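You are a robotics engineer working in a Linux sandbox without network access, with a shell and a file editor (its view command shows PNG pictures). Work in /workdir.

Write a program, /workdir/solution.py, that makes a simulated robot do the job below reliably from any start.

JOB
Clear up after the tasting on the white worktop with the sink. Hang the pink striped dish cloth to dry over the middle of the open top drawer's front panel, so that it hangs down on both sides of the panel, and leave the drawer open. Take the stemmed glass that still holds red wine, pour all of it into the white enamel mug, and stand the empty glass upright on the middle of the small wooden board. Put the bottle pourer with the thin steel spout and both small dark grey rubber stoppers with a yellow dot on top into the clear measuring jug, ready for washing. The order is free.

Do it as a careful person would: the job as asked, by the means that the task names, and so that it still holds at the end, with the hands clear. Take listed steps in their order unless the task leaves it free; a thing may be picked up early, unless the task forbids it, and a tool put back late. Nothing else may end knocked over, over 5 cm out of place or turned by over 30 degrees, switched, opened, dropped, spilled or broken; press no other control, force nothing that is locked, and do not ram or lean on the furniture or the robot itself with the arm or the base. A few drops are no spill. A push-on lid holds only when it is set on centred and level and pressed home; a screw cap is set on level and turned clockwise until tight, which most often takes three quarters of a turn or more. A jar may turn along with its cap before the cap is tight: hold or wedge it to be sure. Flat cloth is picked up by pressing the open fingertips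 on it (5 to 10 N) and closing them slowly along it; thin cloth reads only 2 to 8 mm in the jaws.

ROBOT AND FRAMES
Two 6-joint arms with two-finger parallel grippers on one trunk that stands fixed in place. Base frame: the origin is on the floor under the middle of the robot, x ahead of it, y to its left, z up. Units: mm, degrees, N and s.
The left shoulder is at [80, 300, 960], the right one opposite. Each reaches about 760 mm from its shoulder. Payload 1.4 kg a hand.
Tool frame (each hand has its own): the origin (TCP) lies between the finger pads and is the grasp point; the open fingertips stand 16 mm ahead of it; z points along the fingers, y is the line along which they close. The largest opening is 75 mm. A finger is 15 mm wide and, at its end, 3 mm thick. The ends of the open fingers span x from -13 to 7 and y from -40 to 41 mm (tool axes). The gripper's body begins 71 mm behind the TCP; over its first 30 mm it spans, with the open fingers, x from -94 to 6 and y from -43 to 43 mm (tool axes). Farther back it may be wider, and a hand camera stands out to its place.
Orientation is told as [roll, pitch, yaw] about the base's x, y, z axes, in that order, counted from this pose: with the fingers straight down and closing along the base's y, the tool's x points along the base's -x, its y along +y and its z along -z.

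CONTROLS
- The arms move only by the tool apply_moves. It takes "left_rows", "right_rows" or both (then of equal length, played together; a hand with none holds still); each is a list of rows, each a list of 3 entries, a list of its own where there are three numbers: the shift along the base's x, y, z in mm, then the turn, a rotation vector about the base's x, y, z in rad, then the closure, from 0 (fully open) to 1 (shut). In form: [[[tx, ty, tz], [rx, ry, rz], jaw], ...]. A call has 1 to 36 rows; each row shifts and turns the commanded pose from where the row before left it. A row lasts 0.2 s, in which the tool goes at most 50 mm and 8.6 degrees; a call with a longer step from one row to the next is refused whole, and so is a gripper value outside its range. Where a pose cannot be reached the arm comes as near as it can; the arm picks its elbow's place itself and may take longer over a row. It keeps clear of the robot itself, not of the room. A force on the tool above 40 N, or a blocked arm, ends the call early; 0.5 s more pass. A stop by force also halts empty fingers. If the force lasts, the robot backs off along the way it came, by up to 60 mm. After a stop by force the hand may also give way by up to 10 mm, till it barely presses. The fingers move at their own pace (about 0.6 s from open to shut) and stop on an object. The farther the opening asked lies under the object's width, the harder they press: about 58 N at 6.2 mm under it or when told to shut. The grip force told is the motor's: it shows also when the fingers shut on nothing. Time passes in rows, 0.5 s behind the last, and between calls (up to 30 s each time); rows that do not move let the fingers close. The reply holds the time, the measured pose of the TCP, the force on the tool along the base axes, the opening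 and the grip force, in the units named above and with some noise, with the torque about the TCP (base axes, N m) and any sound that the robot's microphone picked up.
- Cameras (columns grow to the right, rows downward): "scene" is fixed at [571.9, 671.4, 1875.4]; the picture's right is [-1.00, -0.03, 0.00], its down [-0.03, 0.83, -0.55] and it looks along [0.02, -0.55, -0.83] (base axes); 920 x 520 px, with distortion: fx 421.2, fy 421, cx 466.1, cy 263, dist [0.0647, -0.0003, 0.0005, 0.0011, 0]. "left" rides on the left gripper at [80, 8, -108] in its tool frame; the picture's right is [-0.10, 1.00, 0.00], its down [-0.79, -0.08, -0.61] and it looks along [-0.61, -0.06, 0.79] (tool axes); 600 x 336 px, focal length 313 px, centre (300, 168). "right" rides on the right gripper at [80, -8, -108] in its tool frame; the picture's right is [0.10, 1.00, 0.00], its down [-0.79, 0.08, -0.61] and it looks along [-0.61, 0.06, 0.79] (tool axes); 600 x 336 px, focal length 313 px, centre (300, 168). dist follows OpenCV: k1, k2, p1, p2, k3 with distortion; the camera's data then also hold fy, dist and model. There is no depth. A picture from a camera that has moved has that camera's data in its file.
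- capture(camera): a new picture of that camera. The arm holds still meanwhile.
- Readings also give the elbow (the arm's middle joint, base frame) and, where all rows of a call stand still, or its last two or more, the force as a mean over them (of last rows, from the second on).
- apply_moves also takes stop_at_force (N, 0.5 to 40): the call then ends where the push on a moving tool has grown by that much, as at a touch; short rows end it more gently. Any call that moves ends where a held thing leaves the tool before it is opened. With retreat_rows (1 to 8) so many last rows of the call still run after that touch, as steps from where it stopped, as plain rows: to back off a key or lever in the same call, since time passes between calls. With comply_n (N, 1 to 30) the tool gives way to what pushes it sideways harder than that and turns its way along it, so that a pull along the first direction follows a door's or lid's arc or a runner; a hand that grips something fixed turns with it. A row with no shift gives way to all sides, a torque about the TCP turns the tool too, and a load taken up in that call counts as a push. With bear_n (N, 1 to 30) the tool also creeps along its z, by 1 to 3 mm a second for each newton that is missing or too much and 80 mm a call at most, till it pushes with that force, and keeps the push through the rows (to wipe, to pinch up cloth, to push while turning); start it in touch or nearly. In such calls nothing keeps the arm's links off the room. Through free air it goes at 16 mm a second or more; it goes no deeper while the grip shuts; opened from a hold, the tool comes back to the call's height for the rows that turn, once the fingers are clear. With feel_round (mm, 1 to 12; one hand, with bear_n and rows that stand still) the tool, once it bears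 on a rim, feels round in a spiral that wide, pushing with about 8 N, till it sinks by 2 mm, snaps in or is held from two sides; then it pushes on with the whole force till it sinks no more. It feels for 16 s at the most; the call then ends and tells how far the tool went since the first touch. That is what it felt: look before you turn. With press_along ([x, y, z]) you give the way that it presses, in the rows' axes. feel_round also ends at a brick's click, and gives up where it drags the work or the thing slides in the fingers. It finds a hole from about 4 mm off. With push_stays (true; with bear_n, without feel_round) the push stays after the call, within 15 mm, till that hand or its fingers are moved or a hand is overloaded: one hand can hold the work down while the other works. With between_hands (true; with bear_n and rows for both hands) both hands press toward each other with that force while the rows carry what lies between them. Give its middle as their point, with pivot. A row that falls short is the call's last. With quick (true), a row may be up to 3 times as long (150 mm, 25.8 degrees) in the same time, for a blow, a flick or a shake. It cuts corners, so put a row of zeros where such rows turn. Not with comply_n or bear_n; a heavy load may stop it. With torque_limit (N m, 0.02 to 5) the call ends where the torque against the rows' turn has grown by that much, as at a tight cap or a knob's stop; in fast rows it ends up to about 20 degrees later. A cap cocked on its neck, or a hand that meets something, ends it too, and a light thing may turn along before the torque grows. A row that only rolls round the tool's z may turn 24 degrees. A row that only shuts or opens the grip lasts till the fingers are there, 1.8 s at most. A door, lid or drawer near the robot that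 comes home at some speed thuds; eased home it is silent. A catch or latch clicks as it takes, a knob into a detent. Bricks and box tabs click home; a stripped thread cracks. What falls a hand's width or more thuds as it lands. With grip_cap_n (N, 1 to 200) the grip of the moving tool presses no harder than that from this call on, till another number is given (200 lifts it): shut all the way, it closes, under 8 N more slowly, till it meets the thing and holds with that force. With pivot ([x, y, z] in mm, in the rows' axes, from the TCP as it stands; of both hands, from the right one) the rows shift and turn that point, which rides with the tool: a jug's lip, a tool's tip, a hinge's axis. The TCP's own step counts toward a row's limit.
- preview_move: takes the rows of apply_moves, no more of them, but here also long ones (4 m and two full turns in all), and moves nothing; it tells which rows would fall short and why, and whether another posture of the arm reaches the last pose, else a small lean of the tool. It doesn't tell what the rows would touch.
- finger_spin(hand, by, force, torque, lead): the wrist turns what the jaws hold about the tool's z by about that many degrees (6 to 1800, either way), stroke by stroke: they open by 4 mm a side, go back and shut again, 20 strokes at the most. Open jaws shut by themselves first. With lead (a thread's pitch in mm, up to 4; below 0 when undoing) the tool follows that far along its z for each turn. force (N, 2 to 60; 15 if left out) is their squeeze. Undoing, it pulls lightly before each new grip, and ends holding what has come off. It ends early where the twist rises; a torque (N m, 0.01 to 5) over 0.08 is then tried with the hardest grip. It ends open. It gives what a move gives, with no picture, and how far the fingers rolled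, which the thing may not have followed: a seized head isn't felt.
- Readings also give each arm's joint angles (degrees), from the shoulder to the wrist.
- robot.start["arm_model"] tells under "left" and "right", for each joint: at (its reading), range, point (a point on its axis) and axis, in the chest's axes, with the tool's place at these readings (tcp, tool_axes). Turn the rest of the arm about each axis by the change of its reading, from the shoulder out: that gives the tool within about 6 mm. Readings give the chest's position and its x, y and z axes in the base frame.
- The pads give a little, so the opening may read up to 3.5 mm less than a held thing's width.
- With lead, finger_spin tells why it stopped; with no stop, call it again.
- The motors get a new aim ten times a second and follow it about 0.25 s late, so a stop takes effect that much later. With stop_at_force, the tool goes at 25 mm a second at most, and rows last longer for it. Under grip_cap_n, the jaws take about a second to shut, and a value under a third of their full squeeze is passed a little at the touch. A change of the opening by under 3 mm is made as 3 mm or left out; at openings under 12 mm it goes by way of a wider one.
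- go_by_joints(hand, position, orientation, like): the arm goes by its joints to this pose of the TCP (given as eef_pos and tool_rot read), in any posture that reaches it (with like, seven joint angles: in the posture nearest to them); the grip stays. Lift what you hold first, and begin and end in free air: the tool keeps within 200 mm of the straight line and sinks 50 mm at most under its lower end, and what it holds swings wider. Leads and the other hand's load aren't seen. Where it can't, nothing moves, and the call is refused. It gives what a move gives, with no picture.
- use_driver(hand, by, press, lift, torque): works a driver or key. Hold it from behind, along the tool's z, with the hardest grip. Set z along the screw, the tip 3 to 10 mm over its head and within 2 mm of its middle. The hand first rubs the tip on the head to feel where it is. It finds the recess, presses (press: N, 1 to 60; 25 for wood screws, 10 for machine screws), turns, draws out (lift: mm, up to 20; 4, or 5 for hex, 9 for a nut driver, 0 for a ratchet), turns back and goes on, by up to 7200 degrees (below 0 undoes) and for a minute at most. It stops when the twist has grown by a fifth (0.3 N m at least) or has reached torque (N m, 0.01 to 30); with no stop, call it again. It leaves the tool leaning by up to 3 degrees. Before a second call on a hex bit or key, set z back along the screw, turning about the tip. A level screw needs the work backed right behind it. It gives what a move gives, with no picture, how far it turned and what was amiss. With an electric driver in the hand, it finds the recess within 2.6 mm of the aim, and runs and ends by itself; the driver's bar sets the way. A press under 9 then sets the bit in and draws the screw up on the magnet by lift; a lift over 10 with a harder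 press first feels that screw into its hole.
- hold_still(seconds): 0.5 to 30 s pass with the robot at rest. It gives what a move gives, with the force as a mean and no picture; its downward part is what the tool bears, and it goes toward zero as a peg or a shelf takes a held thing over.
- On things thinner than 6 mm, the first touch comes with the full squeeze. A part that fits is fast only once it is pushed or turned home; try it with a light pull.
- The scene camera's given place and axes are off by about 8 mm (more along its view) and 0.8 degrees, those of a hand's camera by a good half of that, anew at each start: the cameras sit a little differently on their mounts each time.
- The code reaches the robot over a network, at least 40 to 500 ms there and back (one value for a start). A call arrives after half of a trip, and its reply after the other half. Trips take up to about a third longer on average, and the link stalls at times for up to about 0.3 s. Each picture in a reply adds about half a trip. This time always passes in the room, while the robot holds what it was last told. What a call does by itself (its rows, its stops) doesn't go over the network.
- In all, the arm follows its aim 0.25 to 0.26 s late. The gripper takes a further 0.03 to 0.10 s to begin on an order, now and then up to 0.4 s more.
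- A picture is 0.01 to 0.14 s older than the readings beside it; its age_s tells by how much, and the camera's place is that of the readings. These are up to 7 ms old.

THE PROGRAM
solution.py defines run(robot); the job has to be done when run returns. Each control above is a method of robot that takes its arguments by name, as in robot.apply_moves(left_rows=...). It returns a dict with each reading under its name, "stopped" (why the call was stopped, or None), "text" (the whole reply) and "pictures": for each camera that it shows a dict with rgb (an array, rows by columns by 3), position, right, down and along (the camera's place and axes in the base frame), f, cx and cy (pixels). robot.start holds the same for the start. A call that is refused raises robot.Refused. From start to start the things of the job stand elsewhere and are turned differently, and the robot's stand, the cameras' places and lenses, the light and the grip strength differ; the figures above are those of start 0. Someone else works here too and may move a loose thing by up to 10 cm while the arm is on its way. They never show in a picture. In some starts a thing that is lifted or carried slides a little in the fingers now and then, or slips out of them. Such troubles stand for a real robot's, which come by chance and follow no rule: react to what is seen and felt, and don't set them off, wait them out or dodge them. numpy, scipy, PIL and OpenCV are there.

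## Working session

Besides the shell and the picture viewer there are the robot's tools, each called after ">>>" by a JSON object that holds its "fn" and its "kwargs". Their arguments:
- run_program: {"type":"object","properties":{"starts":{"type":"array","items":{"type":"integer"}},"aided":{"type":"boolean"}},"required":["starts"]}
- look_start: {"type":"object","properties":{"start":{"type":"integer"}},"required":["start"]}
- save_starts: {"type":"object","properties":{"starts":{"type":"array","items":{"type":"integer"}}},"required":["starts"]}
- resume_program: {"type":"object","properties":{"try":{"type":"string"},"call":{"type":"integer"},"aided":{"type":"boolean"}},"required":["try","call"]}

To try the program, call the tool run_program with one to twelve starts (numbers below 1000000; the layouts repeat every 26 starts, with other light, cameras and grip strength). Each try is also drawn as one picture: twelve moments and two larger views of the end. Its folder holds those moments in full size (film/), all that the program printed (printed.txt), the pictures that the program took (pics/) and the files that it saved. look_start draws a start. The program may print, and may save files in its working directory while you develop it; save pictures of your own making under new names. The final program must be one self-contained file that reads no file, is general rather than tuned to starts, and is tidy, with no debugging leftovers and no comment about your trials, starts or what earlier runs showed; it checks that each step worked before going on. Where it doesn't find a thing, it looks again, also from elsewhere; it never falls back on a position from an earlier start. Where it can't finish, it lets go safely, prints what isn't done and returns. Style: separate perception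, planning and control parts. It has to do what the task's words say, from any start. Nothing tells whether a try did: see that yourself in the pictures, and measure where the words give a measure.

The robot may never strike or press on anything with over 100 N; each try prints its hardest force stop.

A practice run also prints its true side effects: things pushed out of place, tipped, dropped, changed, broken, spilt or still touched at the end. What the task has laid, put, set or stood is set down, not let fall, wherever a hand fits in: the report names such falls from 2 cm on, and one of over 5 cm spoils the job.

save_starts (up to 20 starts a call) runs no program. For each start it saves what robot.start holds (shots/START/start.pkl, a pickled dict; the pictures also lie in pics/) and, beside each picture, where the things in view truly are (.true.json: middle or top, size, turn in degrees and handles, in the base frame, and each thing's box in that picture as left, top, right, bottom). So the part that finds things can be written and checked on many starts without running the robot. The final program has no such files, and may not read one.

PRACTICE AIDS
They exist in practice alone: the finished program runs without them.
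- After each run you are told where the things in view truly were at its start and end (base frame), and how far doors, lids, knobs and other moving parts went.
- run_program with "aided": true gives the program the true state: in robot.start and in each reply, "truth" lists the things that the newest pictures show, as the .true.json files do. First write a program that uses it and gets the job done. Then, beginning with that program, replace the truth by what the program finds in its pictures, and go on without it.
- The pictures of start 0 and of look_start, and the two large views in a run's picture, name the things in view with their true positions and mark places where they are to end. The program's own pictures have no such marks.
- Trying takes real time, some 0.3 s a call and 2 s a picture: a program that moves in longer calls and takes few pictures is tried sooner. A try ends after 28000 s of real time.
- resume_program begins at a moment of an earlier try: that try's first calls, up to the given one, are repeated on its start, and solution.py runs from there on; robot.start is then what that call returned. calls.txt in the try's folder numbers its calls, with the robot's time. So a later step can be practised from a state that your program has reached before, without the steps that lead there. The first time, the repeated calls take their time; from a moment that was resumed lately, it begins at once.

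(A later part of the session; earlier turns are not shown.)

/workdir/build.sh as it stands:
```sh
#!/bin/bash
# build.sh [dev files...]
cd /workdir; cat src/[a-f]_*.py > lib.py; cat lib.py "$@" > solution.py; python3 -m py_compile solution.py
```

View /workdir/v/a.png

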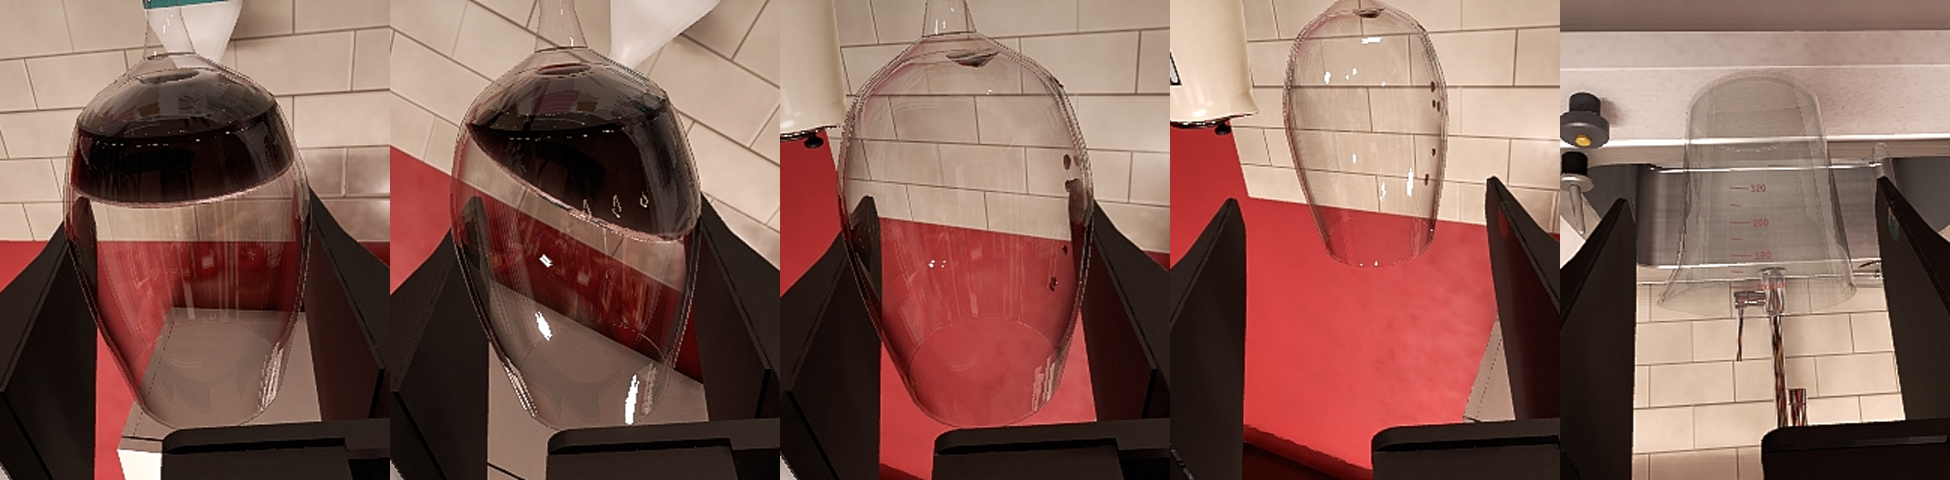

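```bash
cd /workdir && ./build.sh && wc -l solution.py && awk 'length>110' solution.py | wc -l; grep -nE "open\(|pickle|imwrite|truth|TODO|debug|start [0-9]|print\(" solution.py; python3 -m pyflakes solution.py 2>&1 | head; sed -n 1,435p solution.py
```

```text
1803 solution.py
0
111:    """Kinematics of one arm, and the errors that lie between its readings and the truth."""
1774:                print(f"Trouble: {trouble}.")
1803:    print("Not done: " + "; ".join(undone) + "." if undone else "The job is done.")
python3.13: No module named pyflakes
"""Clear up after a wine tasting: hang the cloth, empty the glass, collect the small parts.

Parts: geometry and arm model, perception, planning, control, and the job itself.
Lengths are in mm and angles in degrees unless a name or a comment says otherwise.
"""
from collections import Counter, namedtuple
from contextlib import suppress
from functools import cached_property, partial
from itertools import product

import cv2
import numpy as np
from scipy.optimize import least_squares
from scipy.spatial import ConvexHull
from scipy.spatial.transform import Rotation

# ======================================================================================
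# Geometry and arm model
# ======================================================================================

WORKTOP_Z = 910.0
UP = np.array([0.0, 0.0, 1.0])
FINGERS_DOWN = np.diag([-1.0, 1.0, -1.0])
FULL_OPENING = 75.0
FINGERTIPS = np.array([[5.8, -39.4, 16.0], [5.8, 39.4, 16.0]])
CAMERA_PLACE = {"left": np.array([80.0, 8.0, -108.0]), "right": np.array([80.0, -8.0, -108.0])}


class StepFailed(Exception):
    """A step of the job could not be done."""


def unit(vector):
    vector = np.asarray(vector, float)
    return vector / np.linalg.norm(vector, axis=-1, keepdims=True)


def turn(vector):
    """Rotation matrix of a rotation vector in degrees."""
    return cv2.Rodrigues(np.radians(np.asarray(vector, float)))[0]


def turn_vector(rotation):
    """Rotation vector, in degrees, of a rotation matrix."""
    return np.degrees(Rotation.from_matrix(rotation).as_rotvec())


def tool_rotation(yaw, pitch, roll=0.0):
    """Tool axes with the fingers raised by pitch from straight down, toward the heading yaw."""
    return turn([0, 0, yaw]) @ turn([0, -pitch, 0]) @ FINGERS_DOWN @ turn([0, 0, roll])


def heading(yaw):
    return np.array([np.cos(np.radians(yaw)), np.sin(np.radians(yaw)), 0.0])


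def bearing(vector):
    return float(np.degrees(np.arctan2(vector[1], vector[0])))


def on_level(point, z):
    return np.array([point[0], point[1], z], float)


def ground_distance(a, b):
    return float(np.hypot(a[0] - b[0], a[1] - b[1]))


class Pose:
    """A position and a rotation matrix."""

    def __init__(self, position, rotation):
        self.position = np.array(position, float)
        self.rotation = np.array(rotation, float)

    def __matmul__(self, other):
        return Pose(self.to_world(other.position), self.rotation @ other.rotation)

    def inverse(self):
        return Pose(-self.position @ self.rotation, self.rotation.T)

    def to_world(self, points):
        return np.asarray(points, float) @ self.rotation.T + self.position

    def to_local(self, points):
        return (np.asarray(points, float) - self.position) @ self.rotation

    def shifted(self, shift):
        return Pose(self.position + shift, self.rotation)

    def step_to(self, other):
        """Shift and rotation vector that lead to the other pose."""
        return other.position - self.position, turn_vector(other.rotation @ self.rotation.T)

    def toward(self, other, share):
        shift, swing = self.step_to(other)
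        return Pose(self.position + share * shift, turn(share * swing) @ self.rotation)


def read_pose(reply, side):
    rotation = Rotation.from_euler("xyz", reply[side + "_tool_rot"], degrees=True).as_matrix()
    return Pose(reply[side + "_eef_pos"], rotation @ FINGERS_DOWN)


def picture_pose(picture):
    axes = np.array([picture["right"], picture["down"], picture["along"]], float).T
    return Pose(picture["position"], Rotation.from_matrix(axes).as_matrix())


class ArmModel:
    """Kinematics of one arm, and the errors that lie between its readings and the truth."""

    JOINTS, FIXED_JOINT = [0, 1, 3, 4, 5, 6], 2
    ELBOW = 2
    OFFSET, SAG, SHIFT = slice(0, 6), slice(6, 9), slice(9, 12)
    MOUNT_SHIFT, MOUNT_TURN = slice(12, 15), slice(15, 18)
    USUAL_ERROR = np.r_[0, -0.6, 0, 0, 0, 0, 0.5, 0.3, 0.6, np.zeros(9)]
    ERROR_SPREAD = np.r_[0.5, 0.6, 0.6, 4, 3, 4, 0.2, 0.3, 0.6, 30, 20, 15, 3, 3, 5, 0.3, 0.3, 0.3]

    def __init__(self, start, side):
        data = start["arm_model"][side]
        chest = Pose(start["chest position"], np.array(start["chest axes"]).T)
        self.side = side
        self.home = np.array(data["at"], float)[self.JOINTS]
        self.limits = np.array(data["range"], float)[self.JOINTS]
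        self.pivots = chest.to_world(np.array(data["point"])[self.JOINTS])
        self.axes = unit(np.array(data["axis"])[self.JOINTS] @ chest.rotation.T)
        self.home_pose = read_pose(start, side)
        camera = picture_pose(start["pictures"][side])
        self.mount = Pose(CAMERA_PLACE[side], self.home_pose.rotation.T @ camera.rotation)
        self.reading_bias = camera.position - self.home_pose.to_world(self.mount.position)
        self.error = self.USUAL_ERROR.copy()

    def _chain(self, joints):
        rotation, shift = np.eye(3), np.zeros(3)
        pivots, axes = np.empty((6, 3)), np.empty((6, 3))
        for i in range(6):
            pivots[i], axes[i] = rotation @ self.pivots[i] + shift, rotation @ self.axes[i]
            rotation = rotation @ turn(self.axes[i] * (joints[i] - self.home[i]))
            shift = pivots[i] - rotation @ self.pivots[i]
        return Pose(shift, rotation) @ self.home_pose, pivots, axes

    def _true_chain(self, joints, error):
        pose, pivots, axes = self._chain(joints)
        lever = pose.to_world([-44.0, 0.0, -130.0]) - pivots[1:4]
        load = (axes[1:4, 1] * lever[:, 0] - axes[1:4, 0] * lever[:, 1]) / 300.0
        bent = joints + error[self.OFFSET]
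        bent[1:4] += error[self.SAG] * load
        pose, pivots, axes = self._chain(bent)
        return pose.shifted(error[self.SHIFT]), pivots + error[self.SHIFT], axes

    def _solve(self, chain, goal, joints, margin):
        low, high = self.limits[:, 0] + margin, self.limits[:, 1] - margin
        joints = np.clip(joints, low, high)
        for _ in range(25):
            pose, pivots, axes = chain(joints)
            shift, swing = pose.step_to(goal)
            miss = np.r_[shift, 200.0 * np.radians(swing)]
            if np.linalg.norm(miss) < 0.1:
                return joints, True
            jacobian = np.vstack([np.cross(axes, pose.position - pivots).T, 200.0 * axes.T])
            damped = jacobian @ jacobian.T + 9.0 * np.eye(6)
            step = np.degrees(jacobian.T @ np.linalg.solve(damped, miss))
            joints = np.clip(joints + step * min(1.0, 25.0 / np.abs(step).max()), low, high)
        return joints, False

    def reading_at(self, joints):
        """The tool pose that the robot reads at these joint angles."""
        return self._chain(joints)[0]

    def joints_of(self, reading, near):
        return self._solve(self._chain, reading, near, -10.0)[0]

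    def joints_of_picture(self, picture, near):
        camera = picture_pose(picture).shifted(-self.reading_bias)
        return self.joints_of(camera @ self.mount.inverse(), near)

    def tool_at(self, joints, error=None):
        """Where the tool truly is at these joint angles."""
        return self._true_chain(joints, self.error if error is None else error)[0]

    def true_mount(self, error=None):
        error = self.error if error is None else error
        return self.mount @ Pose(error[self.MOUNT_SHIFT], turn(error[self.MOUNT_TURN]))

    def camera_at(self, joints, error=None):
        return self.tool_at(joints, error) @ self.true_mount(error)

    def joints_for(self, goal, near=None, margin=1.0):
        """Joint angles that truly bring the tool to the goal, or None if it is out of reach."""
        joints, found = self._solve(lambda q: self._true_chain(q, self.error), goal,
                                    self.home if near is None else near, margin)
        return joints if found else None

    def torques(self, joints, weight):
        """Joint torques (N m) of a weight (N) at the tool."""
        pose, pivots, axes = self._chain(joints)
        return np.cross(axes, pose.position - pivots) @ (-weight * UP) / 1000.0

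    def bearing_of(self, point):
        """Heading from the arm's base to a point."""
        return bearing(np.asarray(point)[:2] - self.pivots[0, :2] - self.error[self.SHIFT][:2])


# ======================================================================================
# What the things look like
# ======================================================================================

def ring(height, radius, count=6):
    return np.array([height * UP + radius * heading(yaw) for yaw in np.arange(count) * 360.0 / count])


class Shape:
    """A round thing, given by its profile of (height, radius) from the foot up.

    rings are circular edges as (height, radius, arc), where arc is the part that shows: "near",
    "far" or "all". marks are (colour, height, radius) of patches of colour round the axis.
    least_match is the match with the pictures from which it counts as seen.
    bulges are further profiles that a hand has to keep clear of; grip is the height to take it at.
    """

    MARGIN = 60
    ARCS = {"near": np.linspace(-70, 70, 9), "far": np.linspace(110, 250, 9), "all": np.arange(7.5, 360, 15)}

    def __init__(self, name, profile, least_match, rings=(), marks=(), hollow=False, bulges=(),
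                 flanks=None, grip=0.0):
        self.name, self.least_match, self.marks, self.grip = name, least_match, marks, grip * UP
        self.profile = np.array(profile, float)
        self.height, self.radius = self.profile.max(0)
        self.extent = np.hypot(self.height / 2, self.radius)
        self.rings = np.array([(z, r, np.radians(a)) for z, r, arc in rings for a in self.ARCS[arc]])
        self.flanks = self._flanks(*(flanks or (0.0, self.height)))
        self._distance = self._distance_table(hollow, bulges)

    def _flanks(self, lowest, highest):
        """(height, radius, slope) at even steps along the steep parts of the profile."""
        flanks = []
        for (z0, r0), (z1, r1) in zip(self.profile, self.profile[1:]):
            if z1 - z0 > 0.6 * abs(r1 - r0):
                count = int((z1 - z0) / (highest - lowest) * 20) + 1
                flanks += [(z0 + share * (z1 - z0), r0 + share * (r1 - r0), (r1 - r0) / (z1 - z0))
                           for share in (np.arange(count) + 0.5) / count]
        return np.array([flank for flank in flanks if lowest <= flank[0] <= highest])

    def _distance_table(self, hollow, bulges):
        free = np.ones((int(self.height) + 2 * self.MARGIN, int(self.radius) + 2 * self.MARGIN), np.uint8)
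        wall = [(0, 0), *self.profile] + ([] if hollow else [(self.height, 0)])
        lines = [np.round(np.array(line)[:, ::-1] + [0, self.MARGIN]).astype(np.int32)
                 for line in (wall, *bulges)]
        cv2.polylines(free, lines, False, 0)
        if not hollow:
            cv2.fillPoly(free, lines[:1], 0)
        return cv2.distanceTransform(free, cv2.DIST_L2, cv2.DIST_MASK_PRECISE)

    def distance(self, points):
        """Distance of points, given in the thing's frame, from its surface."""
        rows, columns = self._distance.shape
        row = np.clip(points[..., 2] + self.MARGIN + 0.5, 0, rows - 1).astype(int)
        column = np.minimum(np.hypot(points[..., 0], points[..., 1]) + 0.5, columns - 1).astype(int)
        return self._distance[row, column]

    def surface(self):
        """Points on its surface, in its own frame."""
        return np.vstack([ring(height, radius, 24) for height, radius in self.profile])

    def outline(self, eyes):
        """For each eye, in the thing's frame: points on the edges it sees, and their directions."""
        away, facing = np.hypot(eyes[:, :1], eyes[:, 1:2]), np.arctan2(eyes[:, 1:2], eyes[:, :1])
        z, radius, slope = np.tile(self.flanks, (2, 1)).T
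        graze = np.arccos(np.clip((radius + slope * (eyes[:, 2:] - z)) / away, -1.0, 1.0))
        angle = facing + graze * np.repeat([-1.0, 1.0], len(self.flanks))
        cos, sin, one = np.cos(angle), np.sin(angle), np.ones_like(angle)
        points = [np.stack([radius * cos, radius * sin, z * one], -1)]
        directions = [np.stack([slope * cos, slope * sin, one], -1)]
        z, radius, angle = self.rings.T
        cos, sin = np.cos(facing + angle), np.sin(facing + angle)
        points.append(np.stack([radius * cos, radius * sin, z + 0 * cos], -1))
        directions.append(np.stack([-sin, cos, 0 * cos], -1))
        return np.hstack(points), np.hstack(directions)

    def patches(self):
        """Colours with the points, in its own frame, that show them."""
        return [(colour, ring(z, radius)) for colour, z, radius in self.marks]


class Board(Shape):
    """The small wooden board: a flat box, which a hand treats as a disc."""

    HALF = np.array([80.0, 50.0])

    def __init__(self):
        super().__init__("board", [(0, 90), (10, 90)], 0.2)

    def outline(self, eyes):
        points, directions = [], []
        for axis, side in product((0, 1), (-1, 1)):
            along, out = np.eye(3)[1 - axis], side * np.eye(3)[axis]
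            edge = self.HALF[axis] * out + np.outer(np.linspace(-0.9, 0.9, 9) * self.HALF[1 - axis], along)
            far_side = eyes @ out < self.HALF[axis]
            points.append(edge + (far_side * self.height)[:, None, None] * UP)
            directions.append(np.broadcast_to(along, points[-1].shape))
        return np.hstack(points), np.hstack(directions)

    def patches(self):
        return [("wood", np.array([(x, y, self.height) for x in (-70, -25, 25, 70) for y in (-40, 0, 40)]))]


class Fallen:
    """A small round thing that lies tipped over toward its x; its foot is under its body."""

    MARGIN = Shape.MARGIN

    def __init__(self, shape, tilt, body, rings):
        self.name, self.least_match = shape.name, 0.23
        self.upright = Shape(shape.name, shape.profile, 0.0, [(z, radius, "all") for z, radius in rings])
        rotation = turn([0, tilt, 0])
        lowest = (shape.surface() @ rotation[2]).min()
        self.frame = Pose([-body * rotation[0, 2], 0.0, -lowest], rotation)
        self.grip = self.frame.to_world(body * UP)
        self.height, self.radius = self.surface()[:, 2].max(), shape.radius
        self.extent = np.linalg.norm(self.surface() - self.height / 2 * UP, axis=1).max()

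    def distance(self, points):
        return self.upright.distance(self.frame.to_local(points))

    def surface(self):
        return self.frame.to_world(self.upright.surface())

    def outline(self, eyes):
        """As for a Shape; edges that it hides itself, or that run toward the eye, are put out of sight."""
        eyes = self.frame.to_local(eyes)
        points, directions = self.upright.outline(eyes)
        toward = unit(eyes[:, None] - points)
        hidden = np.abs((toward * unit(directions)).sum(-1)) > 0.85
        for step in (6.0, 12.0, 18.0, 24.0, 30.0):
            ahead = points + step * toward
            radius = np.interp(ahead[..., 2], *self.upright.profile.T, left=0.0, right=0.0)
            hidden |= np.hypot(ahead[..., 0], ahead[..., 1]) < radius - 1.0
        return self.frame.to_world(points) + 1e5 * hidden[..., None] * UP, directions @ self.frame.rotation.T

    def patches(self):
        return [("dim", self.grip + ring(0.0, 7.0))]


class Fixture:
    """Furniture, given by straight edges as (first end, last end, number of points on it)."""

    def __init__(self, name, edges):
        self.name, self.least_match, self.height = name, 0.15, 0.0
        self.points = np.vstack([np.linspace(a, b, count) for a, b, count in edges])
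        self.directions = np.vstack([[unit(np.subtract(b, a))] * count for a, b, count in edges])

    def outline(self, eyes):
        return (np.broadcast_to(part, (len(eyes), *part.shape)) for part in (self.points, self.directions))

    def patches(self):
        return []


GLASS_PROFILE = [(0, 33.5), (2, 33.5), (8, 4.5), (54, 4.5), (66, 22), (83, 27.5), (100, 30.5), (125, 28.5),
                 (152, 22.5)]
GLASS_RINGS = [(1, 33.5, "all"), (152, 22.5, "all")]
GLASS = Shape("glass", GLASS_PROFILE, 0.06, GLASS_RINGS, marks=[("wine", 69, 8)], grip=98)
EMPTY_GLASS = Shape("glass", GLASS_PROFILE, 0.07, GLASS_RINGS, grip=98)
MUG = Shape(
    "mug", [(0, 38.5), (5, 39.5), (76, 41), (80, 43)], 0.06, flanks=(4, 74),
    rings=[(1, 39.5, "near"), (78, 40.5, "all")], marks=[("white", 40, 25), ("line", 76, 39)])
STOPPER = Shape(
    "stopper", [(0, 10.5), (18, 10.5), (18, 17), (29, 17), (34, 5)], 0.12,
    rings=[(0, 10.5, "near"), (29, 17, "far")], marks=[("dark", 18, 8), ("yellow", 33, 1.5)], grip=25)
POURER = Shape(
    "pourer", [(2, 10), (25, 10), (25, 16), (30, 16), (33, 5), (73, 3)], 0.12,
    rings=[(2, 10, "near"), (25, 16, "near"), (30, 16, "far")], marks=[("light", 31, 9), ("black", 8, 5)],
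    bulges=[[(33, 5), (73, 11)]], flanks=(0, 42), grip=29)
JUG = Shape(
    "jug", [(1, 49), (146, 60)], 0.12, rings=[(1, 49, "all"), (146, 60, "all")], hollow=True,
    bulges=[[(120, 57), (146, 72), (146, 57)]])
BOARD = Board()
LUMPS = {name: Shape(name, [(3, 9), (9, 14), (16, 16), (23, 14), (29, 9)], 0.16,
                     rings=[(7, 13, "near"), (25, 13, "far")], marks=[("dim", 16, 7)], grip=17)
         for name in ("stopper", "pourer")}
FALLEN = {"stopper": [Fallen(STOPPER, tilt, 20, [(0, 10.5), (18, 17), (29, 17)]) for tilt in (71, 180)],
          "pourer": [Fallen(POURER, 76, 22, [(2, 10), (25, 16), (30, 16)])]}

CLOTH_LENGTH = 300.0
PANEL_TOP_Z, PANEL_WIDTH, PANEL_THICKNESS, PANEL_HEIGHT = 878.0, 594.0, 19.0, 135.0
PANEL = Fixture("drawer", [
    ((-9.5, -280, 0), (-9.5, 280, 0), 14), ((9.5, -280, 0), (9.5, 280, 0), 14),
    ((-9.5, -280, -PANEL_HEIGHT), (-9.5, 280, -PANEL_HEIGHT), 10),
    ((-9.5, -297, -10), (-9.5, -297, -125), 10), ((-9.5, 297, -10), (-9.5, 297, -125), 10),
    ((-43, -95, -67), (-43, 95, -67), 6), ((-43, -95, -79), (-43, 95, -79), 6)])
WORKTOP_EDGE = Fixture("worktop", [((0, -500, z), (0, 600, z), 45) for z in (0, -30)])


class Thing:
    """A shape at a pose: that of its foot in the room, or in the tool's frame while it is held."""

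    def __init__(self, shape, pose, match=1.0):
        self.shape, self.pose, self.match = shape, pose, match

    @property
    def foot(self):
        return self.pose.position

    @property
    def top(self):
        return self.pose.to_world(self.shape.height * UP)

    @property
    def middle(self):
        return self.pose.to_world(self.shape.height / 2 * UP)

    @property
    def grip(self):
        return self.pose.to_world(self.shape.grip)

    @property
    def is_seen(self):
        return self.match >= self.shape.least_match

    def shifted(self, shift):
        return Thing(self.shape, self.pose.shifted(shift), self.match)

    def seen_from(self, frame):
        return Thing(self.shape, frame.inverse() @ self.pose)

    def carried_by(self, frame):
        return Thing(self.shape, frame @ self.pose)


def standing(shape, place, z=WORKTOP_Z, match=1.0):
    return Thing(shape, Pose(on_level(place, z), np.eye(3)), match)


# ======================================================================================
```

```bash
cd /workdir && sed -n 436,925p solution.py
```

```text
# Perception: pictures and calibration
# ======================================================================================

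def finger_corners(opening, side):
    """Corners of the wedge of one finger (side is -1 or 1) in the tool frame."""
    inner = opening / 2.0
    corners = [(x, inner + y, z) for x, y, z in (
        (6, 0, 16), (6, 3, 16), (-10, 0, 16), (-10, 3, 16), (-24, 0, -14), (-24, 6, -14),
        (6, 0, -58), (6, 25, -58), (-52, 0, -42), (-52, 16, -42))]
    return np.array(corners, float) * [1, side, 1]


def box_corners(xs, ys, zs):
    return np.array([(x, y, z) for x in xs for y in ys for z in zs], float)


def gripper_parts(opening):
    """Convex parts of the gripper, each as its corners in the tool frame."""
    parts = [box_corners((-94, 6), (-43, 43), (-86, -66))]
    for side in (-1, 1):
        inner = side * opening / 2.0
        parts.append(finger_corners(opening, side))
        parts.append(np.vstack([box_corners((-94, 6), (inner, inner + side * 25), (-68, -56)),
                                box_corners((-52,), (inner, inner + side * 16), (-42,))]))
    return parts


class View:
    """A picture of a hand's camera, with the arm's joint angles and the camera's true pose."""

    def __init__(self, picture, joints, pose):
        self.rgb, self.joints, self.pose = np.ascontiguousarray(picture["rgb"]), joints, pose
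        self.focal = float(picture["f"])
        self.centre = np.array([picture["cx"], picture["cy"]]) - 0.5
        self.hidden = np.zeros(self.rgb.shape[:2], np.uint8)

    @cached_property
    def colours(self):
        return {name: mask.astype(np.float32) for name, mask in colour_masks(self.rgb).items()}

    @cached_property
    def edges(self):
        return edge_fields(self.rgb)

    @cached_property
    def segments(self):
        """Straight edges: normals of their planes of sight, middle rays and lengths in pixels."""
        found = cv2.createLineSegmentDetector().detect(cv2.cvtColor(self.rgb, cv2.COLOR_RGB2GRAY))[0]
        ends = np.zeros((0, 2, 2)) if found is None else found.reshape(-1, 2, 2).astype(float)
        lengths = np.linalg.norm(ends[:, 0] - ends[:, 1], axis=1)
        keep = (lengths > 16) & self.shows(ends.mean(1), 3)
        first, last = self.rays(ends[keep, 0]), self.rays(ends[keep, 1])
        return unit(np.cross(first, last)), unit(first + last), lengths[keep]

    def project(self, points, pose=None):
        """Pixels of points; those behind the camera land far outside the picture."""
        local = (pose or self.pose).to_local(points)
        return np.clip(local[..., :2] / np.maximum(local[..., 2:], 1.0), -3, 3) * self.focal + self.centre

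    def rays(self, pixels):
        """Directions of sight of pixels, in the camera's axes."""
        return unit(np.c_[(pixels - self.centre) / self.focal, np.ones(len(pixels))])

    def hide(self, corners, margin):
        """Mark the pixels covered by a convex body as showing nothing of the room."""
        hull = cv2.convexHull(np.round(self.project(corners)).astype(np.int32))
        cv2.fillConvexPoly(self.hidden, hull, 1)
        cv2.polylines(self.hidden, [hull], True, 1, 2 * int(margin) + 1)

    def shows(self, pixels, border=2):
        """Whether pixels lie in the picture and are not hidden by the robot."""
        height, width = self.hidden.shape
        x, y = pixels[..., 0], pixels[..., 1]
        inside = (x >= border) & (x <= width - 1 - border) & (y >= border) & (y <= height - 1 - border)
        rows, columns = np.clip(y + 0.5, 0, height - 1), np.clip(x + 0.5, 0, width - 1)
        return inside & (self.hidden[rows.astype(int), columns.astype(int)] == 0)


def edge_misalignment(view, rotation):
    """For each straight edge, its angle from the nearest axis of the room."""
    normals, middles, _ = view.segments
    across = np.sqrt(np.maximum(1 - (middles @ rotation.T) ** 2, 0.02))
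    angles = np.degrees(normals @ rotation.T / across)
    return angles[np.arange(len(angles)), np.abs(angles).argmin(1)]


def edge_residuals(view, rotation, tolerance):
    """Misalignments in units of their spread, bounded so that stray edges do not pull."""
    lengths = view.segments[2]
    scaled = edge_misalignment(view, rotation) / np.hypot(tolerance, 20.0 / lengths)
    return np.sqrt(np.minimum(lengths, 150.0) / 60.0) * scaled / np.sqrt(1 + scaled ** 2 / 2)


def find_fingertips(views, arm):
    """Pixels of the two open fingertips: what stays dark in all of a hand's pictures."""
    brightest = np.max([view.rgb.max(2) for view in views], axis=0)
    zoom, reach = 4, 28
    tips = []
    for x, y in np.round(views[0].project(FINGERTIPS, arm.mount)).astype(int):
        patch = brightest[y - reach:y + reach + 8, x - reach:x + reach]
        patch = cv2.resize(patch, None, fx=zoom, fy=zoom, interpolation=cv2.INTER_CUBIC)
        level = 0.55 * np.percentile(patch, 5) + 0.45 * np.percentile(patch, 70)
        dark = cv2.morphologyEx((patch < level).astype(np.uint8), cv2.MORPH_OPEN, np.ones((5, 5)))
        labels = cv2.connectedComponents(dark)[1]
        finger = np.bincount(labels[-1], minlength=2)[1:].argmax() + 1
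        rows, columns = np.nonzero(labels == finger)
        if len(rows) == 0 or rows.min() == 0:
            return None
        tip = np.array([columns[rows < rows.min() + 10].mean() + 0.5, rows.min()]) / zoom - 0.5
        tips.append(tip + [x - reach, y - reach])
    return np.array(tips)


def search_wrist_offsets(arm, views):
    """Coarse search for the wrist's joint offsets that square the pictures with the room."""
    steps = np.arange(-9.0, 9.1, 1.5)
    grid = np.stack(np.meshgrid(steps, steps, steps), -1).reshape(-1, 3)
    cost = ((grid / 5.0) ** 2).sum(1)
    for view in views:
        rotation = arm.camera_at(view.joints, arm.USUAL_ERROR).rotation
        probes = [arm.camera_at(view.joints, arm.USUAL_ERROR + np.eye(18)[k]) for k in (3, 4, 5)]
        axes = np.array([turn_vector(probe.rotation @ rotation.T) for probe in probes])
        cost += [np.sum(edge_residuals(view, turn(offsets @ axes) @ rotation, 1.2) ** 2)
                 for offsets in grid]
    return grid[cost.argmin()]


def fit_arm(arm, views, fingertips, tolerance, sightings=(), slack=1.0):
    """Fit the arm's errors to the room's edges, the fingertips and sightings of things.

    A sighting is (view, thing, point, pixel); a thing may lie about slack from its given place.
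    """
    things = list(dict.fromkeys(sighting[1] for sighting in sightings))

    def residuals(values):
        error, moves = values[:18], dict(zip(things, values[18:].reshape(-1, 2)))
        poses = {view: arm.camera_at(view.joints, error) for view in views}
        parts = [(error - arm.USUAL_ERROR) / arm.ERROR_SPREAD, values[18:] / slack,
                 (arm.tool_at(arm.home, error).position - arm.home_pose.position) / 6.0]
        parts += [edge_residuals(view, pose.rotation, tolerance) for view, pose in poses.items()]
        if fingertips is not None:
            parts.append((views[0].project(FINGERTIPS, arm.true_mount(error)) - fingertips).ravel() / 0.7)
        for view, thing, point, pixel in sightings:
            miss = view.project(point + [*moves[thing], 0.0], poses[view]) - pixel
            parts.append(miss / (1 + miss @ miss / 4) ** 0.35)
        return np.concatenate(parts)

    scale = np.r_[arm.ERROR_SPREAD, np.full(2 * len(things), slack)]
    start = np.r_[arm.error, np.zeros(2 * len(things))]
    arm.error = least_squares(residuals, start, x_scale=scale, ftol=1e-4, max_nfev=20).x[:18]
    for view in views:
        view.pose = arm.camera_at(view.joints)


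def calibrate_arm(arm, views):
    """Find the arm's errors from its pictures of the room; returns the fingertips' pixels."""
    fingertips = find_fingertips(views, arm)
    arm.error = arm.USUAL_ERROR.copy()
    arm.error[3:6] = search_wrist_offsets(arm, views)
    arm.error[arm.SHIFT] = arm.home_pose.position - arm.tool_at(arm.home).position
    for tolerance in (1.0, 0.4):
        fit_arm(arm, views, fingertips, tolerance)
    return fingertips


# ======================================================================================
# Perception: finding the things
# ======================================================================================

JUG_LEANS = [(x, y, 0) for x in (-1.2, 0, 1.2) for y in (-2.4, -1.2, 0, 1.2)]


def colour_masks(rgb):
    """Where a picture shows each colour of interest, judged against the white of the worktop."""
    smooth = cv2.GaussianBlur(rgb, (0, 0), 0.7).astype(np.float32)
    bright = smooth.max(2)
    pale = (bright - smooth.min(2) < 0.25 * bright) & (bright > 70)
    white = np.percentile(smooth[pale], 80, axis=0) if pale.sum() > 2000 else np.array([210, 200, 190])
    hue, saturation, value = cv2.split(cv2.cvtColor(smooth / np.float32(white), cv2.COLOR_RGB2HSV))
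    red = (hue > 335) | (hue < 16)
    groove = cv2.morphologyEx(cv2.dilate(-value, np.ones((5, 5))), cv2.MORPH_TOPHAT, np.ones((11, 11)))
    return {
        "dark": (value < 0.45) & (saturation * value < 0.08),
        "black": value < 0.22,
        "dim": value < 0.7,
        "light": value > 0.42,
        "line": groove > 0.3,
        "wine": (value < 0.36) & (saturation > 0.35) & red,
        "white": (value > 0.55) & (saturation < 0.16),
        "yellow": (hue > 28) & (hue < 64) & (saturation > 0.38) & (value > 0.35),
        "wood": (hue > 17) & (hue < 42) & (saturation > 0.33) & (value > 0.42),
        "pink": ((hue > 315) | (hue < 2)) & (saturation > 0.12) & (saturation < 0.6) & (value > 0.42),
    }


def edge_fields(rgb):
    """Edge directions as doubled angles, with faint and strong edges weighted nearly alike."""
    levels = cv2.GaussianBlur(np.log(rgb.astype(np.float32) + 25.0), (0, 0), 0.8)
    gx, gy = cv2.Scharr(levels, cv2.CV_32F, 1, 0), cv2.Scharr(levels, cv2.CV_32F, 0, 1)
    energy = (gx * gx + gy * gy).sum(2)
    field = np.dstack([(gy * gy - gx * gx).sum(2), -2 * (gx * gy).sum(2)])
    floor = 3.0 * np.median(energy) + 1e-4
    sharp = field / (energy + floor)[..., None]
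    crisp = field / (cv2.dilate(energy, np.ones((5, 5))) + floor)[..., None]
    field = 0.4 * sharp + 0.6 * crisp
    surround = cv2.GaussianBlur(field, (0, 0), 7.0)
    return {"sharp": cv2.GaussianBlur(field, (0, 0), 0.9) - 0.7 * surround,
            "broad": 1.6 * (cv2.GaussianBlur(field, (0, 0), 2.6) - 0.7 * surround)}


def sample(image, pixels):
    """Values of a float image at pixels of shape (rows, columns, 2)."""
    return cv2.remap(image, pixels.astype(np.float32), None, cv2.INTER_LINEAR)


def evidence(shape, view, rotation, places, field):
    """For each place: summed edge agreement, edge points in sight, and the same per colour."""
    points, directions = shape.outline((view.pose.position - places) @ rotation)
    points = points @ rotation.T + places[:, None]
    pixels = view.project(points)
    dx, dy = np.moveaxis(view.project(points + directions @ rotation.T) - pixels, -1, 0)
    found = sample(view.edges[field], pixels)
    agreement = found[..., 0] * (dx * dx - dy * dy) + found[..., 1] * 2 * dx * dy
    agreement /= dx * dx + dy * dy + 1e-9
    seen = view.shows(pixels)
    parts = [((agreement * seen).mean(1), seen.mean(1))]
    for colour, spots in shape.patches():
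        pixels = view.project(spots @ rotation.T + places[:, None])
        seen = view.shows(pixels)
        parts.append(((sample(view.colours[colour], pixels) * seen).mean(1), seen.mean(1)))
    return np.array(parts)


def match(shape, views, rotation, places, field="sharp"):
    """How well the shape at each place agrees with the pictures, from 0 to about 1."""
    total = sum(evidence(shape, view, rotation, places, field) for view in views)
    means = total[:, 0] / np.maximum(total[:, 1] + 0.04 * len(views), 0.6)
    return means[0] * np.prod(np.minimum(0.3 + means[1:], 1.0), axis=0)


def grid(*axes):
    return np.stack(np.meshgrid(*axes, indexing="ij"), -1).reshape(-1, len(axes))


def refine(thing, views, reach=8.0, turns=((0, 0, 0),)):
    """The best match within reach of the thing's place, trying these turns about its middle too."""
    best = Thing(thing.shape, thing.pose, -1.0)
    for span in (reach, reach / 3):
        steps, middle = np.linspace(-span, span, 9), best.middle
        for rotation in (turn(swing) @ thing.pose.rotation for swing in turns):
            foot = on_level(middle - rotation[:, 2] * thing.shape.height / 2, thing.foot[2])
            places = foot + grid(steps, steps, [0.0])
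            scores = match(thing.shape, views, rotation, places)
            if scores.max() > best.match:
                best = Thing(thing.shape, Pose(places[scores.argmax()], rotation), scores.max())
    return best


def sight(view, thing, reach=8.0, depth=0.0):
    """The thing where one picture shows it: within reach across the line of sight, within depth along it."""
    line = unit(thing.middle - view.pose.position)
    sideways = unit(np.cross(line, view.pose.rotation[:, 1]))
    steps, depths = np.linspace(-reach, reach, 29), np.arange(-depth, depth + 1.0, 2.0)
    places = thing.foot + grid(steps, steps, depths) @ [sideways, np.cross(line, sideways), line]
    scores = match(thing.shape, [view], thing.pose.rotation, places, "broad" if depth else "sharp")
    return Thing(thing.shape, Pose(places[scores.argmax()], thing.pose.rotation), scores.max())


def close_shift(view, thing):
    """The shift from a thing's given place to where a near picture shows it, or None if it is not there.

    Only a tall thing is large enough in the picture to tell how far away it is.
    """
    seen = sight(view, thing, 12.0, 22.0 * (thing.shape.height > 100.0))
    shift, line = seen.foot - thing.foot, unit(thing.middle - view.pose.position)
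    is_near = abs(shift @ line) < 21.0 and np.linalg.norm(np.cross(shift, line)) < 11.0
    return shift if is_near and seen.is_seen and seen.match >= 0.12 else None


def sight_in_hand(view, held, tool):
    """A held thing in the tool's frame, slid down or out of the fingers if a picture clearly shows so."""
    shifts = grid(np.arange(-4.0, 33.0), [-1.0, 0.0, 1.0], np.arange(-4.0, 13.0, 2.0))
    pose = tool @ held.pose
    scores = match(held.shape, [view], pose.rotation, pose.position + shifts @ tool.rotation.T)
    scores *= 1.0 - 0.015 * np.abs(shifts[:, 2])
    unmoved = scores[np.abs(shifts).max(1) <= 2.0].max()
    if scores.max() < max(1.3 * unmoved, held.shape.least_match):
        return held
    return held.shifted(shifts[scores.argmax()] * [1, 0, 1])


def slid_down(held, width):
    """A held thing in the tool's frame, slid down its axis until it fits between the fingers."""
    if isinstance(held.shape, Fallen):
        return held
    slides = np.arange(held.shape.height)
    radii = np.interp(held.pose.to_local(np.zeros(3))[2] + slides, *held.shape.profile.T, right=0.0)
    slide = slides[np.argmax(2.0 * radii <= width + 1.5)]
    return held.shifted(-slide * held.pose.rotation[:, 2])


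def search_round(thing, views, reach, step, least=0.0):
    """The best match on the thing's level, between least and reach from its place."""
    steps = np.arange(-reach, reach + step / 2, step)
    shifts = grid(steps, steps, [0.0])
    places = thing.foot + shifts[np.linalg.norm(shifts, axis=1) >= least]
    scores = match(thing.shape, views, thing.pose.rotation, places)
    return Thing(thing.shape, Pose(places[scores.argmax()], thing.pose.rotation), scores.max())


def is_in_place(thing, view):
    """Whether a picture shows the thing where it was found, and nothing more like it nearby."""
    here = refine(thing, [view])
    return here.is_seen and here.match > search_round(thing, [view], 120.0, 3.0, 14.0).match


def share_in_sight(view, thing):
    return evidence(thing.shape, view, thing.pose.rotation, thing.foot[None], "sharp")[0, 1, 0]


def sight_things(views, things):
    """Where each picture shows each thing that it has well in sight, as sightings for fit_arm."""
    pairs = [(view, thing, sight(view, thing)) for view, thing in product(views, things)
             if share_in_sight(view, thing) > 0.7]
    return [(view, thing, thing.middle, view.project(seen.middle))
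            for view, thing, seen in pairs if seen.match > 0.18]


def candidates(shape, views, places, rotations=(np.eye(3),), count=4, apart=20.0):
    """The best few matches among these places and rotations, refined, the best first."""
    scores = np.array([match(shape, views, rotation, places, "broad") for rotation in rotations])
    found = []
    for _ in range(count):
        which, where = np.unravel_index(scores.argmax(), scores.shape)
        found.append(refine(Thing(shape, Pose(places[where], rotations[which])), views))
        scores[:, np.linalg.norm(places - places[where], axis=1) < apart] = -np.inf
    return sorted(found, key=lambda thing: -thing.match)


def colour_share(views, colour, points):
    """For each point, the share of the pictures with it in sight that show the colour there."""
    hits, sights = 0.0, 0.0
    for view in views:
        pixels = view.project(points)
        seen = view.shows(pixels)
        hits = hits + seen * sample(view.colours[colour], pixels)
        sights = sights + seen
    return hits / np.maximum(sights, 1.0)


def worktop_places(front_x, step):
    """Places on the part of the worktop that the left arm serves."""
    return grid(np.arange(front_x, front_x + 330.0, step), np.arange(-170.0, 640.0, step), [WORKTOP_Z])


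def with_colour(shape, views, places):
    """Those places where the pictures show the shape's last colour mark, or the likeliest."""
    if not shape.patches():
        return places
    colour, spots = shape.patches()[-1]
    shares = colour_share(views, colour, places[:, None] + spots).mean(1)
    return places[shares >= 0.25 * shares.max()]


def is_clear(shape, places, taken):
    """For each place, whether the shape has room there beside the things taken."""
    clear = np.ones(places.shape[:-1], bool)
    for other in taken:
        apart = np.linalg.norm(places[..., :2] - other.foot[:2], axis=-1)
        clear &= (apart > 0.8 * (shape.radius + other.shape.radius)) | (other.shape is BOARD)
    return clear


def free_places(shape, views, front_x, taken):
    """Places on the worktop that show the shape's colour and are clear of the things taken."""
    places = with_colour(shape, views, worktop_places(front_x, 3.0 if shape.radius < 20 else 5.0))
    return places[is_clear(shape, places, taken)]


def find_round(shape, views, front_x, taken=()):
    """The best match for a round thing that stands on the worktop."""
    places = free_places(shape, views, front_x, taken)
    if len(places) == 0:
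        return standing(shape, np.zeros(2), match=0.0)
    found = candidates(shape, views, places)[0]
    return refine(found, views, 5.0, JUG_LEANS) if shape is JUG else found


def find_fallen(name, views, front_x, taken):
    """A small part that has tipped over: as it lies if that shows, else as a lump of its size, else None."""
    lumps = candidates(LUMPS[name], views, free_places(LUMPS[name], views, front_x, taken), count=6)
    steps = np.arange(-9.0, 10.0, 3.0)
    places = np.vstack([lump.foot + grid(steps, steps, [0.0]) for lump in lumps])
    rotations = [turn(yaw * UP) for yaw in range(0, 360, 20)]
    found = [thing for shape in FALLEN[name] for thing in candidates(shape, views, places, rotations, 3)]
    best = max(found, key=lambda thing: thing.match)
    best = refine(best, views, 4.0, [yaw * UP for yaw in range(-18, 19, 6)])
    loose = [lump for lump in lumps if colour_in(views, "white", lump, (0.0,), 40.0) > 0.45]
    return next((part for part in [best] + loose if part.is_seen and is_clear(part.shape, part.foot, taken)),
                None)


def find_board(views, front_x):
    places = worktop_places(front_x, 6.0)
    wood = colour_share(views, "wood", places[:, None] + BOARD.height * UP)[:, 0] > 0.6
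    if not wood.any():
        return standing(BOARD, np.zeros(2), match=0.0)
    near = places[np.linalg.norm(places - np.median(places[wood], axis=0), axis=1) < 30.0]
    board = candidates(BOARD, views, near, [turn(yaw * UP) for yaw in range(0, 180, 5)], count=1)[0]
    return refine(board, views, turns=[yaw * UP for yaw in (-3, -2, -1, 0, 1, 2, 3)])


def find_worktop_edge(views):
    places = grid(np.arange(520.0, 680.0, 1.0), [0.0], [WORKTOP_Z])
    return float(places[match(WORKTOP_EDGE, views, np.eye(3), places).argmax(), 0])


def find_panel(views, front_x):
    """The open drawer's front panel; its foot is the middle of its top edge."""
    places = grid(np.arange(front_x - 220.0, front_x - 30.0, 4.0), np.arange(-420.0, 0.0, 4.0), [PANEL_TOP_Z])
    return candidates(PANEL, views, places)[0]


def find_things(views, front_x, shapes):
    """Those of the shapes that the pictures show standing on the worktop."""
    things = []
    for shape in shapes:
        thing = find_board(views, front_x) if shape is BOARD else find_round(shape, views, front_x, things)
        if thing.is_seen:
            things.append(thing)
    return things


class Cloth:
    """The part of the cloth that lies on the worktop, as the points that it covers."""

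    STEP = 4.0

    def __init__(self, views, front_x):
        xs, ys = np.arange(front_x - 22.0, front_x + 440.0, self.STEP), np.arange(-560.0, 160.0, self.STEP)
        self.grid = grid(xs, ys, [WORKTOP_Z + 1.0]).reshape(len(xs), len(ys), 3)
        self.worktop = self.grid[..., 0] > front_x
        cover = cv2.medianBlur(self._pink(views).astype(np.uint8), 3)
        cover = cv2.morphologyEx(cover, cv2.MORPH_CLOSE, np.ones((9, 9)))
        count, labels, sizes, _ = cv2.connectedComponentsWithStats(cover)
        self.mask = labels == (1 + sizes[1:, cv2.CC_STAT_AREA].argmax() if count > 1 else -1)
        self.points = self.grid[self.mask]
        self.share = len(self.points) * self.STEP ** 2 / CLOTH_LENGTH ** 2

    def _pink(self, views):
        return (colour_share(views, "pink", self.grid) > 0.5) & self.worktop

    def is_still_there(self, view):
        """Whether a near picture shows it where it was found."""
        near = np.linalg.norm(self.grid - view.pose.position, axis=2) < 330.0
        near &= view.shows(view.project(self.grid))
        core = near & (cv2.erode(self.mask.astype(np.uint8), np.ones((7, 7))) > 0)
        outside = cv2.dilate(self.mask.astype(np.uint8), np.ones((7, 7))) == 0
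        pink = near & self._pink([view])
        return pink[core].sum() >= 0.5 * core.sum() and pink[outside].sum() < 0.06 * pink.sum()

    def front_edge(self):
        """The middle of its near edge, the heading into it from there, and its length that way."""
        centre, size, angle = cv2.minAreaRect(self.points[:, :2].astype(np.float32))
        quarters = round(angle / 90.0)
        yaw, length = angle - 90.0 * quarters, size[quarters % 2]
        return on_level(centre, WORKTOP_Z) - heading(yaw) * length / 2, yaw, length


def hanging_cloth(view, panel):
    """How far the cloth hangs down the panel's front, and how far its middle is from the panel's."""
    drops, sides = np.arange(6.0, 260.0, 4.0), np.arange(-300.0, 300.0, 4.0)
    points = panel + grid(-drops, sides, [0.0])[:, ::-1].reshape(len(drops), len(sides), 3)
    points[..., 0] -= np.minimum(12.0 + 0.55 * drops, 55.0)[:, None]
    pink = colour_share([view], "pink", points) > 0.5
    pink &= (pink.sum(1) > 10)[:, None]
    if pink.sum() < 100:
        return 0.0, 0.0
    lowest = (pink * drops[:, None]).max(0)
    ends = np.percentile(sides[np.nonzero(pink)[1]], (2, 98))
    return float(np.median(lowest[lowest > 0])), float(ends.mean())


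def colour_in(views, colour, thing, heights, radius):
    """The share of a disc round a thing's axis, at these heights, that shows the colour."""
    steps = np.linspace(-radius, radius, 9)
    points = grid(steps, steps, heights)
    points = thing.pose.to_world(points[np.hypot(points[:, 0], points[:, 1]) <= radius])
    return float(colour_share(views, colour, points[None]).mean())
```

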